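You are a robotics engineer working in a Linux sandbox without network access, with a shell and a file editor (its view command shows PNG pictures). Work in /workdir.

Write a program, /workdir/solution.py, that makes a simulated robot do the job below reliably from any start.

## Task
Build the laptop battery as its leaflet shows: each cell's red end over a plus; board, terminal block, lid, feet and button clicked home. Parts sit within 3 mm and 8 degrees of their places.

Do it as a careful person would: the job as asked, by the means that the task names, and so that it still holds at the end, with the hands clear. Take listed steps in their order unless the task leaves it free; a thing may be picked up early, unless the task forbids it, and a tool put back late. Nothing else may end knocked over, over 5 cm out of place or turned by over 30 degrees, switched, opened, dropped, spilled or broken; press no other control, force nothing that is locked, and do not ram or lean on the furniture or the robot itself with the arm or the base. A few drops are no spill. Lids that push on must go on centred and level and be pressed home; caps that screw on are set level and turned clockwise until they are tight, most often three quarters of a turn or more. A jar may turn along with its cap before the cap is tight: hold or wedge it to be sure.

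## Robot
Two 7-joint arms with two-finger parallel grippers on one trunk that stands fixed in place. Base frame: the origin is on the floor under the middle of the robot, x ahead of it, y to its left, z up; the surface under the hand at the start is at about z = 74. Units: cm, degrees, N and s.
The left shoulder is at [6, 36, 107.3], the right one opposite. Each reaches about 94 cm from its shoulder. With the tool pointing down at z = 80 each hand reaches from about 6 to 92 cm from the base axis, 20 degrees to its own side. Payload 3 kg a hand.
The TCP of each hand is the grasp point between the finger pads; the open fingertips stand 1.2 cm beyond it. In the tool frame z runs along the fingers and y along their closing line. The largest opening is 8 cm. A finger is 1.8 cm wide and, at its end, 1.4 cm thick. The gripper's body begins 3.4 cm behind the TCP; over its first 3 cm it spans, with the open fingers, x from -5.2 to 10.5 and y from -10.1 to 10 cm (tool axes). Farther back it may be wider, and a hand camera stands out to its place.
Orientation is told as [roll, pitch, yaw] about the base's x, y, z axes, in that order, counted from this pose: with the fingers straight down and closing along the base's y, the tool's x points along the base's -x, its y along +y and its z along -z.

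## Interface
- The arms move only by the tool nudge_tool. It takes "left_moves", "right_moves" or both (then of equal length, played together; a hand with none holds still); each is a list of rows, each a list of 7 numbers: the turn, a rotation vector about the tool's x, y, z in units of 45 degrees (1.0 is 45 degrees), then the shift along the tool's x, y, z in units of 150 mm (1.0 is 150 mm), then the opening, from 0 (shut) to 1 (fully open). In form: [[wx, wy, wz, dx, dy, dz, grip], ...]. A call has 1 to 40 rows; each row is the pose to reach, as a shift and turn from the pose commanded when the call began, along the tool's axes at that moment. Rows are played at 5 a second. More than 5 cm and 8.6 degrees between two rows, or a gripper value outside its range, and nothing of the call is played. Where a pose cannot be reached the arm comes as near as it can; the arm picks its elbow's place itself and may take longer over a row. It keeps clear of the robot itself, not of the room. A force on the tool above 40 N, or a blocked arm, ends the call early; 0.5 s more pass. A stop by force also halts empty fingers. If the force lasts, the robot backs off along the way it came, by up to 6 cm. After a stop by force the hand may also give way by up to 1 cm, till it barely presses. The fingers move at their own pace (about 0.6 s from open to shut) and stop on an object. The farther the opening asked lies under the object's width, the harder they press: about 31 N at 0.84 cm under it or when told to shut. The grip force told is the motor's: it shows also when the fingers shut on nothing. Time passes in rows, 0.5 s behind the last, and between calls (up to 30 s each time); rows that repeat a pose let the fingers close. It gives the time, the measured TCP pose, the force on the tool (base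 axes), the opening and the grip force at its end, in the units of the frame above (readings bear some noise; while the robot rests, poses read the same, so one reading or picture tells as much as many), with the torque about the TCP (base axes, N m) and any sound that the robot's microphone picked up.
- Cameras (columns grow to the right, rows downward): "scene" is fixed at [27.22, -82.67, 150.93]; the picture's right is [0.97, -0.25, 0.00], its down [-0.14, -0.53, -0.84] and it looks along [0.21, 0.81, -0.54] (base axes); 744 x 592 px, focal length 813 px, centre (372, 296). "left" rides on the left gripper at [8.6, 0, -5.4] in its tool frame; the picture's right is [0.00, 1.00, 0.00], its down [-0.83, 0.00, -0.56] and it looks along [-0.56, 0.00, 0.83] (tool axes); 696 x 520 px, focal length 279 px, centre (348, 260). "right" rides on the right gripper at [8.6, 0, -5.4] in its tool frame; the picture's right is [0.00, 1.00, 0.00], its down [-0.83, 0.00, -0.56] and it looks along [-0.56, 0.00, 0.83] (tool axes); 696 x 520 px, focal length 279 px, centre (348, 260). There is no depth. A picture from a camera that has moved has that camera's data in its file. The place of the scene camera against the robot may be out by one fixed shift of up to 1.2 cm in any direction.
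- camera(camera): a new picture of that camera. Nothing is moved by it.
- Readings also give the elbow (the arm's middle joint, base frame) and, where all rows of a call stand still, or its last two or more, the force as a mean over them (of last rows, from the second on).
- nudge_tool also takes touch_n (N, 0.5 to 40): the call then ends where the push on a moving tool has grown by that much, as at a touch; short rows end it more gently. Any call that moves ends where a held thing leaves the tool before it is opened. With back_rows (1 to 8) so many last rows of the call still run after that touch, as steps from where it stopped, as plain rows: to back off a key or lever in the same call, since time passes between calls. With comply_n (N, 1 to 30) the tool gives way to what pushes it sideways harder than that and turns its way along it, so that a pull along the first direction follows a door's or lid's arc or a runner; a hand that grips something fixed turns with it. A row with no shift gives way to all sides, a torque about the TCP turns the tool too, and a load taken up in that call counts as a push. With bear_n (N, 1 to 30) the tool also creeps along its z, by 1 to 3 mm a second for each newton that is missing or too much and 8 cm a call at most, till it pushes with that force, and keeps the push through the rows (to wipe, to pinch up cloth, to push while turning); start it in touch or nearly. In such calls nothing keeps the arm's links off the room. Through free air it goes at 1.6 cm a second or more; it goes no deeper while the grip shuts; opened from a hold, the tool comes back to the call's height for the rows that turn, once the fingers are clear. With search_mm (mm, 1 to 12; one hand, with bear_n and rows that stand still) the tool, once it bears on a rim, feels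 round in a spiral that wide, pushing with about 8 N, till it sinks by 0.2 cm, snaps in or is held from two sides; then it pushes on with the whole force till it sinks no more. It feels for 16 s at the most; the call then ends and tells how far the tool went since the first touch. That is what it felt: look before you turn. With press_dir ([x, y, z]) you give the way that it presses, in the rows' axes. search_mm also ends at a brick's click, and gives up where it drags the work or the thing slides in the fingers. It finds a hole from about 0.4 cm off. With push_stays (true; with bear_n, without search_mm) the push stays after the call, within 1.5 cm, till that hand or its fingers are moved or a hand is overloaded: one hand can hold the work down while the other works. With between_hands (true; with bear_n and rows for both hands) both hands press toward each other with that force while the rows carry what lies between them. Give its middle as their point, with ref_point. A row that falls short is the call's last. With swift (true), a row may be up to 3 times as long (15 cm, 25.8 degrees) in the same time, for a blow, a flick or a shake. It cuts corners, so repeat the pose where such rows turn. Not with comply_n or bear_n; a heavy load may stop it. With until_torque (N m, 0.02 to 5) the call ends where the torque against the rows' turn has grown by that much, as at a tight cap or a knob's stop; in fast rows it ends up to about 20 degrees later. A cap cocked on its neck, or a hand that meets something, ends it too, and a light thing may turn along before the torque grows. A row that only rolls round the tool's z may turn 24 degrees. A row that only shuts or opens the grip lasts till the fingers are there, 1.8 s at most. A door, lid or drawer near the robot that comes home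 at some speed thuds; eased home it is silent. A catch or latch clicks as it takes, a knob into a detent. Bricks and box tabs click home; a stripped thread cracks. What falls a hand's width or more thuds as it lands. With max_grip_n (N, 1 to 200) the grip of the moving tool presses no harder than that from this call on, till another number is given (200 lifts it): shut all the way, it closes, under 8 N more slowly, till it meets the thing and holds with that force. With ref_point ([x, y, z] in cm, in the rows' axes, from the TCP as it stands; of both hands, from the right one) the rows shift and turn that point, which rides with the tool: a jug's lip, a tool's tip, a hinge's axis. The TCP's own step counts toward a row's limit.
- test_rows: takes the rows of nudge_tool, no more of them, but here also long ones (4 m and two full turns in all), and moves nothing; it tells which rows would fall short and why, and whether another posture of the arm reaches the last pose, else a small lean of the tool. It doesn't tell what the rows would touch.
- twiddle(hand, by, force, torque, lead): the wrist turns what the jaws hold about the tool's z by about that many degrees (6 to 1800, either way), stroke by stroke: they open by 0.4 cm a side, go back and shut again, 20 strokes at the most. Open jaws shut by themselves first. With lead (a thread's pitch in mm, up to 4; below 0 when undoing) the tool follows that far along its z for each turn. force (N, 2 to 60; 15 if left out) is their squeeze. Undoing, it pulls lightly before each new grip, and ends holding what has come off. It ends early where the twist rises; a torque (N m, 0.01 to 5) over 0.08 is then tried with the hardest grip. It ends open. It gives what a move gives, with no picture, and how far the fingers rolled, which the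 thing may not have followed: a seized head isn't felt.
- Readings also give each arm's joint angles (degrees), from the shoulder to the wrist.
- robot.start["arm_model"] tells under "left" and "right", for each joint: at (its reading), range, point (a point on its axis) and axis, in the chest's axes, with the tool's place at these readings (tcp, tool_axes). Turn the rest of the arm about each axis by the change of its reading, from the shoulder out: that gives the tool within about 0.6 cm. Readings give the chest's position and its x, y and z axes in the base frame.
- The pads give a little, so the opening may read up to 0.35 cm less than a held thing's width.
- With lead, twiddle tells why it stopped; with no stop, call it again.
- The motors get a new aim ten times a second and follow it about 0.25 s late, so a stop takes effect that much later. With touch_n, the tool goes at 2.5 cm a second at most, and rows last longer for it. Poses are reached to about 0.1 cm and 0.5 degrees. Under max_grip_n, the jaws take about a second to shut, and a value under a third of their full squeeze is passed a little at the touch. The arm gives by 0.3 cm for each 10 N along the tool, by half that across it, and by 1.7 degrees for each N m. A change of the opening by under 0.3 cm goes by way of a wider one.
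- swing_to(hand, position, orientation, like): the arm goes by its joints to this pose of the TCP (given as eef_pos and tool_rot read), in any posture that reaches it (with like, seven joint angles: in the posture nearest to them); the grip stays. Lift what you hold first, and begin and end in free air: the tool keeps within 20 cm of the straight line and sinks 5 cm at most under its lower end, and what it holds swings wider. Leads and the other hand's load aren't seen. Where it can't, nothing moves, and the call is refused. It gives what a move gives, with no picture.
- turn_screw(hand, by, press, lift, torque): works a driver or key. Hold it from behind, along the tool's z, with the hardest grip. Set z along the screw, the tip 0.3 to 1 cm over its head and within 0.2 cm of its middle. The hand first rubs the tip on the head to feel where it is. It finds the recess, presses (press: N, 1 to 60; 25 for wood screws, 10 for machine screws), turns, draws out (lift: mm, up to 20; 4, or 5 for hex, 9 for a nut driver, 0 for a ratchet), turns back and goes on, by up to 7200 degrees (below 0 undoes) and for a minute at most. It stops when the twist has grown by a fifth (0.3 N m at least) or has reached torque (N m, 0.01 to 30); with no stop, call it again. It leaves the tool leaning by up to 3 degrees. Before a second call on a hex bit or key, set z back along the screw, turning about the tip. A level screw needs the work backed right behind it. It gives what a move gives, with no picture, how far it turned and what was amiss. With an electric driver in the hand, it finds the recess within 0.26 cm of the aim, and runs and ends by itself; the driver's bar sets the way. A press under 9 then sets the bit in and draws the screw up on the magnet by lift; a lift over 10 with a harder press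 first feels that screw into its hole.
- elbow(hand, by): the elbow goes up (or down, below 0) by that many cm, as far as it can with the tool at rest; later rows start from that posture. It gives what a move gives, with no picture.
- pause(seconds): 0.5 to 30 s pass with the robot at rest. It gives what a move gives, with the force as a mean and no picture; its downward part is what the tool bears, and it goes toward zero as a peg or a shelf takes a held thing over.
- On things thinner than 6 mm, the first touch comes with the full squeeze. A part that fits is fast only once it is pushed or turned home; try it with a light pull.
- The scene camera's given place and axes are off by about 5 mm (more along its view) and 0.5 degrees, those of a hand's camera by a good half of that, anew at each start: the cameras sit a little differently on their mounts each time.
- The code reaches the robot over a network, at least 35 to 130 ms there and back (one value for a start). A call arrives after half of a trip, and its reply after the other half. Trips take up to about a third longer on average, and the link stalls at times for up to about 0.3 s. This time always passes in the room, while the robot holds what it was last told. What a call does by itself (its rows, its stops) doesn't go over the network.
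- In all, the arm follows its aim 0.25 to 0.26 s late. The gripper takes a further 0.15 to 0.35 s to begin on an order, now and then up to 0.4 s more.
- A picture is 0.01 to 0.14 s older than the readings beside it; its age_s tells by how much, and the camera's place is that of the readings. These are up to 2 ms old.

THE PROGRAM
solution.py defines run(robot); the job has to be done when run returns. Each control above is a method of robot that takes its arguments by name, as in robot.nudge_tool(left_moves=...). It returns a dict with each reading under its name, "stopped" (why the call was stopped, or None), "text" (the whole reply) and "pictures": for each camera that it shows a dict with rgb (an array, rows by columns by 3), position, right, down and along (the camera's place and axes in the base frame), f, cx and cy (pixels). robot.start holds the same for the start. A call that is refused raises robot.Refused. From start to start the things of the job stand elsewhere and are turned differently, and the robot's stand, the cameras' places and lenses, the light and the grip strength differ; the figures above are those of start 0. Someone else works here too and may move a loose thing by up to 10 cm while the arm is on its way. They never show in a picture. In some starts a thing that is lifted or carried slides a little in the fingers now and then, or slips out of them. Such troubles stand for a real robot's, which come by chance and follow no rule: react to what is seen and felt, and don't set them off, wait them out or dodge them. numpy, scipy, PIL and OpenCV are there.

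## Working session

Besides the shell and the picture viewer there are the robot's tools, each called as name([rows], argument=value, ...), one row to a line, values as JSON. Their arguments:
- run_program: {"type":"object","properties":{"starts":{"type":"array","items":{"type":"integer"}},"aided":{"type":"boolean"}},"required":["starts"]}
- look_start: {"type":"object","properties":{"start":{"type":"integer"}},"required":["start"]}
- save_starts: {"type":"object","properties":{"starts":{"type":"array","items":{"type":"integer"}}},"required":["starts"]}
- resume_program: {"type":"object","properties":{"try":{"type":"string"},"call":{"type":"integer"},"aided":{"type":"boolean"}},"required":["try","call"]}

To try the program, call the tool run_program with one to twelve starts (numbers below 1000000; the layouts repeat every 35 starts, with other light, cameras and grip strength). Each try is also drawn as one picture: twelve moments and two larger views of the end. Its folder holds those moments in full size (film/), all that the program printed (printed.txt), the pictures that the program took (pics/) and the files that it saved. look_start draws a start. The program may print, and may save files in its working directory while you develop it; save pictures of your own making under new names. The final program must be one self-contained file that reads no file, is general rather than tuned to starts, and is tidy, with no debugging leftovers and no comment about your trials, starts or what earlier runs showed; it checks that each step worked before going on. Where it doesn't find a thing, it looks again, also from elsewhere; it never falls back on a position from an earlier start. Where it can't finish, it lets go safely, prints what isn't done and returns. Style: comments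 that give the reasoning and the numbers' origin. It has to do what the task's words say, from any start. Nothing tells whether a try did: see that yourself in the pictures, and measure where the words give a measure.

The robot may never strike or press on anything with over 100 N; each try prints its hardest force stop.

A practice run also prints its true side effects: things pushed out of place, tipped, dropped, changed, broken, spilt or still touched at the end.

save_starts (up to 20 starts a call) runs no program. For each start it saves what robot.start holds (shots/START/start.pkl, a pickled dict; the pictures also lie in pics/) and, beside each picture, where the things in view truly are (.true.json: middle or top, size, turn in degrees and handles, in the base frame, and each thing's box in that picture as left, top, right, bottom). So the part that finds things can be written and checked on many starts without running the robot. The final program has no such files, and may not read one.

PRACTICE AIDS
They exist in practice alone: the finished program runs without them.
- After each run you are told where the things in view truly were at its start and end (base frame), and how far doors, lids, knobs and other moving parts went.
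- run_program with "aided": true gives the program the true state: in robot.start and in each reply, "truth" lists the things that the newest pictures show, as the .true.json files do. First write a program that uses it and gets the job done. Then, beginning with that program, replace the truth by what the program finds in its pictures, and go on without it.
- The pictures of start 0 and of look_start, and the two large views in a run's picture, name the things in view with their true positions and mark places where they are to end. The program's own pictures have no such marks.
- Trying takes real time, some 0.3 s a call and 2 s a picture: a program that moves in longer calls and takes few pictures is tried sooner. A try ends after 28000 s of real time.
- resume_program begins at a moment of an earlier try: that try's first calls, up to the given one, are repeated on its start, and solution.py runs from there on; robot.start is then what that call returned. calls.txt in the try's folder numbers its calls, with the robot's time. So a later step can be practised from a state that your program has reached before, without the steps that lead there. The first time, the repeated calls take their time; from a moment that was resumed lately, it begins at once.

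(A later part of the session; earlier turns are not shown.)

```bash
cd /workdir && cat dev/src/70_bench.py dev/src/85_hand.py
```

```text
# ---------------------------------------------------------------------------
# The bench: what stands where
# ---------------------------------------------------------------------------

SURE = 0.42            # true things score this and more, look-alikes less
LIKELY = 0.3           # enough for a thing seen just where it is expected
SUSPECT = 0.2          # enough to go and look from close by
CLUTTER = 0.23         # where there are many edges, as in the tray, look-alikes score this much more


def first_line(places, strength, start):
    """Middle of the first long straight line beyond start, counted from the jig outward."""
    beyond = (places / start > 1) & (strength > 0.25)
    if not beyond.any():
        raise Setback("an edge of the table is not in view")
    close = beyond & (abs(places) < abs(places[beyond]).min() + 2.5)
    return np.average(places[close], weights=strength[close])


def table_edges(chart):
    """The table's left (at the wall), right and near edge; the jig is screwed on square to them."""
    across = np.percentile(chart.grain[abs(chart.ys) < 20, :, 0], 30, axis=0)
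    along = np.percentile(-chart.grain[:, abs(chart.xs) < 24, 0], 30, axis=1)
    # The kit's own long edges all lie nearer to the jig than these starts.
    return (first_line(chart.xs, across, -33), first_line(chart.xs, across, 22),
            first_line(chart.ys, along, -18))


def find_leaflet(chart, frame, views):
    """The leaflet, by its foot line: white behind it, and table before it and beside its ends."""
    whiteness = blur(np.clip(chart.tones[..., 2], 0, 0.08), 1.5)
    inside = np.c_[np.linspace(-1, 1, 15) * (LEAFLET.half[0] - 1), np.full(15, 0.7)]
    outside = np.r_[inside[1:-1] * [1, -1], inside[[0, -1]] * [1.1, 1]]
    feet = plane_grid(inv(chart.origin) @ frame, (-25, 25), (8, 30), 0.4)[..., :2].reshape(-1, 1, 2)

    def contrast(yaw):
        white, table = (sample(whiteness, (feet + points @ turn(z=yaw)[:2, :2].T) / chart.pitch)
                        for points in (inside, outside))
        return (white - table).mean(1)

    yaw = max(range(-25, 26), key=lambda yaw: contrast(yaw).max())
    foot = chart.origin @ shift(*feet[contrast(yaw).argmax(), 0], 0.5) @ turn(z=yaw)
    guess = foot @ LEAFLET.postures[0] @ shift(y=LEAFLET.half[1])
    leaflet = fit(LEAFLET, guess, views, lying_slack(LEAFLET, guess, 0.6, 0.1, 0.7, 1.0))
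    if leaflet.support < SURE:
        raise Setback("the leaflet is not in view")
    return leaflet


def within(places, solids, margin=0.0):
    """Which places lie, seen from above, inside one of these level boxes."""
    inside = np.zeros(len(places), bool)
    for middle, half in solids:
        level = np.c_[places[:, :2], np.full(len(places), middle[2, 3])]
        inside |= (abs(carry(inv(middle), level)) < half + margin).all(1)
    return inside


class Bench:
    """The room around the tray, the parts that lie about and those that are built in."""

    def __init__(self, views, tray):
        self.frame = tray
        self.hosts = {TRAY: tray}  # what parts are built into; the lid joins it later
        chart = Chart(views, tray, (-55, 45), (-35, 34), 0.25)
        self.left, self.right, self.near = table_edges(chart)
        leaflet = find_leaflet(chart, tray, views).pose
        x, y, z = LEAFLET.half
        foot = shift(*carry(leaflet, (0, -y, 0))) @ turn(z=yaw_of(leaflet))
        self.under_leaflet = box(foot, (-x, x), (0, 30), (-1, 1))
        # The wall and the leaflet with its prop, which the hand cannot pass over.
        self.tall = [box(tray, (self.left - 20, self.left), (-90, 90), (-50, 120)),
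                     box(leaflet, (-x, x), (-y, y), (-12, z))]
        self.table = box(tray, (self.left, 90), (self.near, 90), (-4, 0))
        self.jig = box(tray, (-15.6, 15.6), (-4.6, 4.6), (0, 0.8))
        self.shell = [box(tray, x, y, (0, top)) for x, y, top in TRAY_BUILD]
        # Another kit lies on the next table; a cell can roll onto the low rims of its first things.
        self.next_rims = box(tray, (self.right + 7, self.right + 12), (self.near, 32), (0, 0.45))
        next_kit = box(tray, (self.right + 12, 90), (self.near, 90), (0, 2))
        self.fixtures = [self.jig, self.next_rims, next_kit, *self.shell]
        self.trivets = {}          # boxes of the low things that parts may stand on, by kind
        self.slots = []            # poses in which the stand holds a board
        self.slot_walls = []
        self.loose, self.built = [], {}
        self.covered = False       # whether the lid may hide what is in the tray

    def seat_pose(self, seat):
        return self.hosts[seat.host] @ shift(*seat.place)

    def empty_seats(self, kind):
        return [seat for seat in SEATS
                if seat.kind is kind and seat.host in self.hosts and seat not in self.built]

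    def uncovered(self, seat):
        return not self.covered or LID in (seat.host, seat.kind)

    def seat_under(self, part):
        """(seat, the part's pose in it) if the part already stands in an empty seat of its own."""
        for seat, twin in itertools.product(self.empty_seats(part.kind), part.kind.twins):
            pose = self.seat_pose(seat) @ twin
            miss = difference(pose, part.pose)
            askew = norm(miss[3:])
            if part.kind.axis is not None:
                askew = angle_between(pose[:3, part.kind.axis], part.pose[:3, part.kind.axis])
            if norm(miss[:2]) < 0.3 and abs(miss[2]) < seat.entry and askew < 10:
                return seat, pose
        return None

    def things(self, but=()):
        """Boxes of all that stands on the table."""
        parts = [part.solid for part in (*self.loose, *self.built.values()) if part not in but]
        return [*self.fixtures, *self.trivets.values(), *self.slot_walls, *parts]

    def top(self):
        """The height of the tallest of them."""
        return max(middle[2, 3] + abs(middle[2, :3]) @ half for middle, half in self.things())

    def has_room(self, part, others=()):
        """Whether a part can be there at all: the jig's orange corners look much like the button."""
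        taken = [other.solid for other in (*self.loose, *self.built.values(), *others)]
        room = gaps([part.kernel], [self.table, *self.fixtures, *self.trivets.values(), *taken]).min()
        return room > -0.05 or bool(self.seat_under(part))

    def screens(self, but=None):
        """What can hide a part in the tray or in the stand; the tray's depths are too dark to count."""
        depths = box(self.frame, (-13.6, 13.6), (-2.9, 2.9), (0, 1.45))
        return [depths, *self.shell, *self.slot_walls,
                *((part.pose, 0.9 * part.kind.half) for part in self.built.values() if part is not but)]

    def doubles(self, kind):
        """Boxes of what this kind can be taken for: a cell has the board's green and nearly its outline."""
        return [(part.pose, CELL.half + 0.1) for part in (*self.loose, *self.built.values())
                if kind is BOARD and part.kind is CELL]

    def sweep(self, views, around=None, radius=0.0):
        """These views, to be searched around a place or else over the whole table."""
        x, y = (self.left, self.right + 15), (self.near - 1, 32)
        if around is not None:
            u, v, _ = carry(inv(self.frame), around)
            x, y = (u - radius, u + radius), (v - radius, v + radius)
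        return Sweep(views, self.frame, x, y)

    def from_edge(self, places):
        return carry(inv(self.frame), places)[..., 1] - self.near

    def on_jig(self, part):
        return within(part.place[None], [self.jig])[0]

    def slotted(self, part):
        return part.kind is BOARD and part.pose[2, 2] > 0.5 and within(part.place[None], self.slot_walls)[0]

    def in_clutter(self, part):
        """Whether look-alikes are likely at its place; on the jig, the board's are all known."""
        return within(part.place[None], [self.next_rims])[0] or (self.on_jig(part) and part.kind is not BOARD)

    def credit(self, part):
        """Its score, less what a look-alike would gain at its place; few of those stand right in a seat."""
        return part.score - CLUTTER * self.in_clutter(part) / (2 if self.seat_under(part) else 1)

    def on_table(self, places):
        """Which of these places are on the table top itself."""
        u, v, _ = carry(inv(self.frame), places).T
        return ((self.left + 0.7 < u) & (u < self.right + 7) & (v > self.near)
                & ~within(places, [self.under_leaflet, self.jig]))

    def find_trivets(self, sweep):
        """The cell rest with its pegs, and the stand with its five slots. Both are loose and may be moved."""
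        for kind, top in ((REST, 0.65), (STAND, 0.5)):
            x, y, z = kind.half
            known = [self.trivets[kind][0] @ shift(z=z - top / 2)] if kind in self.trivets else []
            guesses = known + [pose for _, pose in sweep.guesses(kind, UPRIGHT, 0.0, self.on_table, 3)]
            found = [fit(kind, guess, nearest_views(sweep.views, place_of(guess)),
                         lying_slack(kind, guess, 0.3, 0, 0, 1)) for guess in guesses]
            best = max(filter(sweep.shows_whole, found), key=lambda part: part.score, default=None)
            if best is None or best.score < (SURE if known else LIKELY):
                continue
            base = best.pose @ shift(z=-z)
            self.trivets[kind] = box(base, (-x, x), (-y, y), (0, top))
            if kind is STAND:
                middles = [base @ shift(along) for along in (-8, -4, 0, 4, 8)]
                self.slots = [middle @ shift(z=top + BOARD.half[2]) for middle in middles]
                self.slot_walls = [box(middle, (-0.5, 0.5), (-2.8, 2.8), (0, 1.2)) for middle in middles]

    def at_rest(self, kind, guess, views):
        """The part near this pose: level on the table or in its slot, unless something props it up."""
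        def fitted(pose, *slack):
            return fit(kind, pose, views, lying_slack(kind, pose, *slack), screens, doubles=self.doubles(kind))

        screens = self.screens()
        lean = 2.0 if kind is LID else 6.0
        level = levelled(guess)
        slotted = self.slotted(Part(kind, level))
        level[2, 3] = self.frame[2, 3] + kind.extent(level) + STAND.size[2] * slotted
        flat = fitted(level, 0.3, 0.02, 0.1, lean / 2)
        room = gaps([flat.solid], self.things()).min()
        if room > 0.5:
            return flat
        propped = fitted(guess, 0.3, 0.3, lean, lean / 2)
        return flat if (slotted or room > -0.25) and flat.support > propped.support - 0.06 else propped

    def refit(self, kind, guess, views):
        """The same, the right way round; a rough guess may mislead about that, so it is asked twice."""
        part = self.at_rest(kind, right_way_round(kind, guess, views, self.screens()), views)
        pose = right_way_round(kind, part.pose, views, self.screens())
        return part if np.allclose(pose, part.pose) else self.at_rest(kind, pose, views)

    def candidates(self, kind, sweep, count, fallen):
        """The best fit at each likely spot, the likeliest first; `fallen` also tries unusual rests."""
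        floors = [(0.0, self.on_table), (0.5, lambda places: within(places, self.trivets.values(), 2.0))]
        if fallen:
            floors += [(height, lambda places: within(places, [self.jig], 1.0))
                       for height in (0.8, 1.4, 2.0, 2.6, 3.2)]
            floors += [(0.3, lambda places: within(places, [self.next_rims], 1.0))]
        berths = [(1.0, slot) for slot in self.slots if kind is BOARD]
        berths += [(0.35, self.seat_pose(seat)) for seat in self.empty_seats(kind) if fallen]
        guesses = [(score, pose) for score, pose in berths if sweep.covers(place_of(pose))]
        if kind is LID and fallen:
            guesses += [(1.0, pose) for view in sweep.views for pose in lids_by_label(view)]
        for posture in kind.postures if fallen or kind is PLATE else kind.postures[:1]:
            for floor, over in floors:
                def allowed(places, over=over):
                    return over(places) & ~within(places, self.doubles(kind), 0.4)

                guesses += sweep.guesses(kind, posture, floor, allowed, 4 + 3 * count)
        guesses = [pose for _, pose in sorted(guesses, key=lambda guess: -guess[0])]
        while guesses:
            spot = place_of(guesses[0])
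            here = [norm((place_of(guess) - spot)[:2]) < 1.5 for guess in guesses]
            views = nearest_views(sweep.views, spot)
            if views:
                starts = list(itertools.compress(guesses, here))
                if kind is BOARD and fallen:
                    starts += enclosing(kind, guesses[0], views, self.doubles(kind))
                yield max((self.refit(kind, start, views) for start in starts), key=lambda part: part.score)
            guesses = [guess for guess, tried in zip(guesses, here) if not tried]

    def missing(self, kind):
        known = [*self.loose, *self.built.values()]
        return sum(seat.kind is kind for seat in SEATS) - sum(part.kind is kind for part in known)

    def suspects(self, kind, sweep, fallen):
        """Fits that may be the parts of this kind that are not accounted for, the best first."""
        count, sure, doubtful = self.missing(kind), [], []
        for part in itertools.islice(self.candidates(kind, sweep, count, fallen), 12 + 4 * count):
            if part.score > SUSPECT and self.has_room(part, sure):
                (sure if part.score > SURE and not self.in_clutter(part) else doubtful).append(part)
            if len(sure) == count:
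                break
        return sorted(sure + doubtful, key=self.credit, reverse=True)[:count + 3]

    def likeliest(self, same, *others):
        """Of these fits the best that has room; the first one, unless another is clearly better."""
        return max((same, *others), key=lambda part: self.has_room(part) * (part.score + 0.04 * (part is same)))

    def tumbled(self, part, views):
        """The part, which may lean farther than one fit can follow: with an end up, or on a long edge."""
        lengthwise = np.eye(3)[np.argmax(part.kind.size)]
        for across, angles in ((True, (-28, -14, 14, 28)), (False, (-45, -22, 22, 45))):
            axis = unit(np.cross(lengthwise, part.pose[2, :3])) if across else lengthwise
            part = self.likeliest(part, *(self.refit(part.kind, part.pose @ turn(*angle * axis), views)
                                          for angle in angles))
        return part

    def closer(self, part, views):
        """The part as close views show it; it may have toppled or lean, or the first fit may have erred."""
        kind = part.kind
        sweep = self.sweep(views, part.place, max(kind.half) + 2.5)
        best = self.likeliest(self.refit(kind, part.pose, views),
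                              *itertools.islice(self.candidates(kind, sweep, 0, True), 3))
        if len(kind.postures) > 1:
            best = self.tumbled(best, views)
        if not self.has_room(best) or best.score < LIKELY:
            return None
        if kind.marked_face:
            as_is, flipped = (mark_evidence(kind, best.pose @ flip, views, self.screens()) for flip in FLIPS)
            best.pose = best.pose @ FLIPS[int(flipped > as_is + 0.1)]
        return best

    def still_there(self, part, views, lean=0.3, up=0.03):
        """The part as these views show it, or None if it is not where it was or not the same way round."""
        screens = self.screens(but=part)
        least = SURE if part.kind is LID else LIKELY  # slid along itself, the lid keeps most of its edges
        for aside in (0.15, 0.04):  # with more freedom, a fit can stray to a neighbour's edges
            slack = lying_slack(part.kind, part.pose, aside, up, lean, 2.0)
            seen = fit(part.kind, part.pose, views, slack, screens)
            same_way = np.allclose(right_way_round(part.kind, seen.pose, views, screens), seen.pose)
            dbg('THERE', part.kind.name, part in self.built.values(), len(views), lean, difference(part.pose, seen.pose), seen.support, seen.tint, same_way)
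            if norm((seen.place - part.place)[:2]) < 0.3:
                return seen if same_way and seen.score > least else None
        return None

    def forget_moved(self, views):
        """Strike out the parts that these views ought to show and do not."""
        def gone(part):
            above = [view for view in nearest_views(views, part.place, 3)
                     if angle_between(view.eye - part.place, UP) < 35]
            return bool(above) and self.still_there(part, above) is None

        self.loose = [part for part in self.loose if not gone(part)]
        self.built = {seat: part for seat, part in self.built.items()
                      if not (self.uncovered(seat) and gone(part))}


# ---------------------------------------------------------------------------
# Looking around
# ---------------------------------------------------------------------------

# Where the idle right hand waits, and where the left one looks for the tray from: the first
# view covers the table before the left shoulder, the others what lies around that.
RIGHT_HAND_REST = ((42, -40, 108), (18, -70, 108))
FIRST_LOOKS = ((55, 22, 100), (66, 24, 104), (48, 34, 102), (52, 4, 104), (66, 4, 106))
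# Camera along and above the tray, yaw and pitch: turning and tipping the hand separates
# the camera's mounting error from the tray's place.
CALIBRATION_VIEWS = ((-8, 15, -85, 0), (-3, 17, -85, 24), (0, 16, 0, 0), (3, 17, 75, 24), (8, 15, 75, 0))
SEARCH_ORDER = (LID, CELL, BLOCK, BUTTON, BOARD, FOOT, PLATE)  # the plainest to see first


class Scout:
    """Moves the left hand through free air and keeps the picture of the bench up to date."""

    def __init__(self, robot):
        self.robot = robot
        self.arm = Arm(robot, "left")
        self.camera = Camera(inv(self.arm.pose) @ camera_pose(robot.start["pictures"]["left"]))
        self.bench = self.planner = None
        self.held = None           # the part in the hand, with its pose in the tool's frame

    def look(self):
        picture = self.robot.camera(camera="left")["pictures"]["left"]
        return View(picture, self.arm.pose, self.arm.width, self.camera)

    def go(self, goal, step=4.0, rest=0):
        stopped = self.arm.move(goal, step, rest)
        if stopped or norm(difference(goal, self.arm.pose)[:3]) > 1.5:
            raise Setback(f"the hand did not arrive ({stopped or 'out of reach'})")

    def rise(self, extra=0.0):
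        """Straight up to the travelling height. After a push, the first move can fall short of it."""
        hover = self.planner.hover(self.arm.aim, load_of(self.arm.aim, self.held), extra)
        for _ in range(3):
            if self.arm.pose[2, 3] > hover[2, 3] - 0.3:
                return
            stopped = self.arm.move(hover, step=1.3, rest=1)
            if stopped:
                raise Setback(f"the hand did not rise ({stopped})")

    def follow(self, goal, landing):
        """Go there from the arm's present posture; return whether there was a way.

        With the upper arm upright, the joints can take another course than foreseen,
        so the rest of the way is checked again at each stop.
        """
        arm, planner = self.arm, self.planner
        route = planner.route(arm.aim, [arm.joints], goal, landing, self.held)
        for index, tool in enumerate(route.way if route else ()):
            if index and not planner.followable(arm.joints, [arm.aim, *route.way[index:], landing]):
                return False
            self.go(tool, route.step, rest=2 if tool is goal else 0)
        return route is not None and planner.wall_room(arm.joints) > -0.5

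    def travel(self, goal, landing=None):
        """Go there around the wall and the leaflet; return whether there was a way.

        Where the elbow would swing into the wall, the arm first changes its posture at the hub.
        """
        arm, landing = self.arm, goal if landing is None else landing
        self.rise()
        if self.follow(goal, landing):
            return True
        now, then = (arm.coordinates(tool)[6] for tool in (arm.aim, goal))
        for yaw in (now, (now + then) / 2):
            hub = arm.untwisted(self.planner.hub, np.zeros(3), yaw)
            postures = [arm.posture(hub, swivel) for swivel in SWIVELS]
            onward = self.planner.route(hub, postures, goal, landing, self.held)
            for _ in range(4 if onward and self.follow(hub, hub) else 0):
                arm.take_posture(onward.joints)
                if self.follow(goal, landing):
                    return True
        return False

    def look_from(self, eye, yaw, pitch):
        tool = tool_pose((0, 0, 0), yaw, pitch)
        self.go(shift(*eye - carry(tool, CAMERA_AT)) @ tool, rest=2)
        return self.look()

    def look_at(self, place, offset, yaws=None):
        """A view of this place from about this offset, with as little turning of the hand as will do."""
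        self.arm.opening = FULL_OPENING
        now = self.arm.coordinates(self.arm.aim)[6]
        yaws = yaws or [now + change for change in (0, 30, -30, 60, -60, 90, -90, 135, -135, 180)]
        for tool in itertools.islice(self.planner.viewpoints(place, offset, yaws), 12):
            if self.travel(tool):
                break
        return self.look()

    def views_around(self, place, height, spread, sides):
        return [self.look_at(place, carry(turn(z=yaw), (spread, 0, height))) for yaw in sides]

    def feel_tray(self, tray):
        """The tray's frame at the height that the fingertips feel; pictures miss it by up to 0.1 cm."""
        tool = tool_pose(carry(tray, (-2.2, 0, RIB_TOP + TIP)), yaw_of(tray) + 90)
        self.arm.opening = 0.0
        self.go(shift(z=1.5) @ tool, step=1.5, rest=2)
        touched = self.arm.move(shift(z=-0.5) @ tool, step=0.1, touch_n=TOUCH)
        miss = self.arm.pose[2, 3] - tool[2, 3]
        dbg('FELT', miss, self.arm.pose[2, 3] - TIP - 74, tray[2, 3] - 74)
        self.go(shift(z=6) @ tool)
        self.arm.opening = FULL_OPENING
        if not touched or abs(miss) > 0.3:
            raise Setback("the tray is not where the pictures put it")
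        return shift(z=miss) @ tray

    def find_tray(self):
        """The tray's frame and the views taken of it; this also calibrates the camera."""
        for position in FIRST_LOOKS:
            self.go(tool_pose(position, 0, 10), rest=2)
            views = [self.look()]
            tray = spot_tray(views[0])
            if tray is None:
                continue
            try:
                views += [self.look_from(carry(tray, (x, 0, z)), yaw_of(tray) + 90 + yaw, pitch)
                          for x, z, yaw, pitch in CALIBRATION_VIEWS]
                tray = self.feel_tray(calibrate(views[1:], tray))
                return calibrate(views[1:], tray, keep_height=True), views
            except Setback as trouble:
                print(f"Looking for the tray again: {trouble}.")
        raise Setback("the tray was not found")

    def explore(self):
        """Find the tray, then from above it the room around, and only then look for the parts."""
        idle = Arm(self.robot, "right")
        for position in RIGHT_HAND_REST:
            idle.move(tool_pose(position))
        tray, views = self.find_tray()
        self.camera.table_tone = table_tone(views, tray)
        for height in (29, 33, 24):
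            views += [self.look_from(carry(tray, (x, y, height)), yaw_of(tray) + 90 + yaw, pitch)
                      for x, y, yaw, pitch in ((-12, 0, 75, 0), (4, -15, 0, 18))]
            try:
                self.bench = Bench(views, tray)
                break
            except Setback as trouble:
                print(f"Looking at the room again: {trouble}.")
        else:
            raise Setback("the room around the tray could not be made out")
        self.planner = Planner(self.arm, self.bench)
        sweep = self.bench.sweep(views + self.survey(24))
        self.bench.find_trivets(sweep)
        self.take_stock(sweep, LIKELY, fallen=False)

    def survey(self, height):
        """Views of the whole table, close enough together to see each part from nearly above."""
        bench, views = self.bench, []
        rows, ahead = (bench.near + 5, -4, 12), yaw_of(bench.frame) + 90
        for column, x in enumerate(np.linspace(bench.right - 6, bench.left + 14, 4)):
            for y in rows[::-1] if column % 2 else rows:
                views.append(self.look_at(carry(bench.frame, (x, y, 0)), height * UP, [ahead]))
        return views

    def examine(self, part):
        """The part as it looks from close by on its four sides, in a list that is empty if it is not there."""
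        height = 16 + max(part.kind.half) / 2
        sides = yaw_of(part.pose @ QUARTER_TURNS[face_up(part.pose)]) + np.arange(0, 360, 90)
        seen = self.bench.closer(part, self.views_around(part.place, height, 8, sides))
        dbg('EXAMINED', part.kind.name, part.place, part.score, *((seen.place, seen.pose[:3, 2], seen.score) if seen else ()))
        return [seen] if seen else []

    def take_stock(self, sweep, least, fallen):
        """Enter the missing parts that these views show; doubtful ones only if there are no better."""
        bench = self.bench
        for kind in filter(bench.missing, SEARCH_ORDER):
            count, found = bench.missing(kind), []
            for part in bench.suspects(kind, sweep, fallen):
                if sum(bench.credit(one) > SURE for one in found) < count and bench.has_room(part, found):
                    seen = self.examine(part) if fallen or part.score < SURE else [part]
                    found += [one for one in seen if bench.credit(one) > least and bench.has_room(one, found)]
            bench.loose += sorted(found, key=bench.credit, reverse=True)[:count]

    def sweeps(self, near):
        """Ever more thorough looks, around this place and then over the whole table, each with the
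        credit that a find needs. What has not turned up elsewhere by the last one may well be doubtful."""
        bench, spot = self.bench, np.append(near[:2], self.bench.frame[2, 3])
        yield bench.sweep(self.views_around(spot, 21, 6, (0, 120, 240)), spot, 15), LIKELY
        yield bench.sweep(self.survey(24)), LIKELY
        yield bench.sweep(self.survey(19)), SUSPECT

    def search(self, near):
        """Look until every part is accounted for, in whatever posture it has come to rest."""
        for sweep, least in self.sweeps(near):
            self.bench.find_trivets(sweep)
            self.bench.forget_moved(sweep.views)
            self.take_stock(sweep, least, fallen=True)
            if not any(map(self.bench.missing, SEARCH_ORDER)):
                return
```

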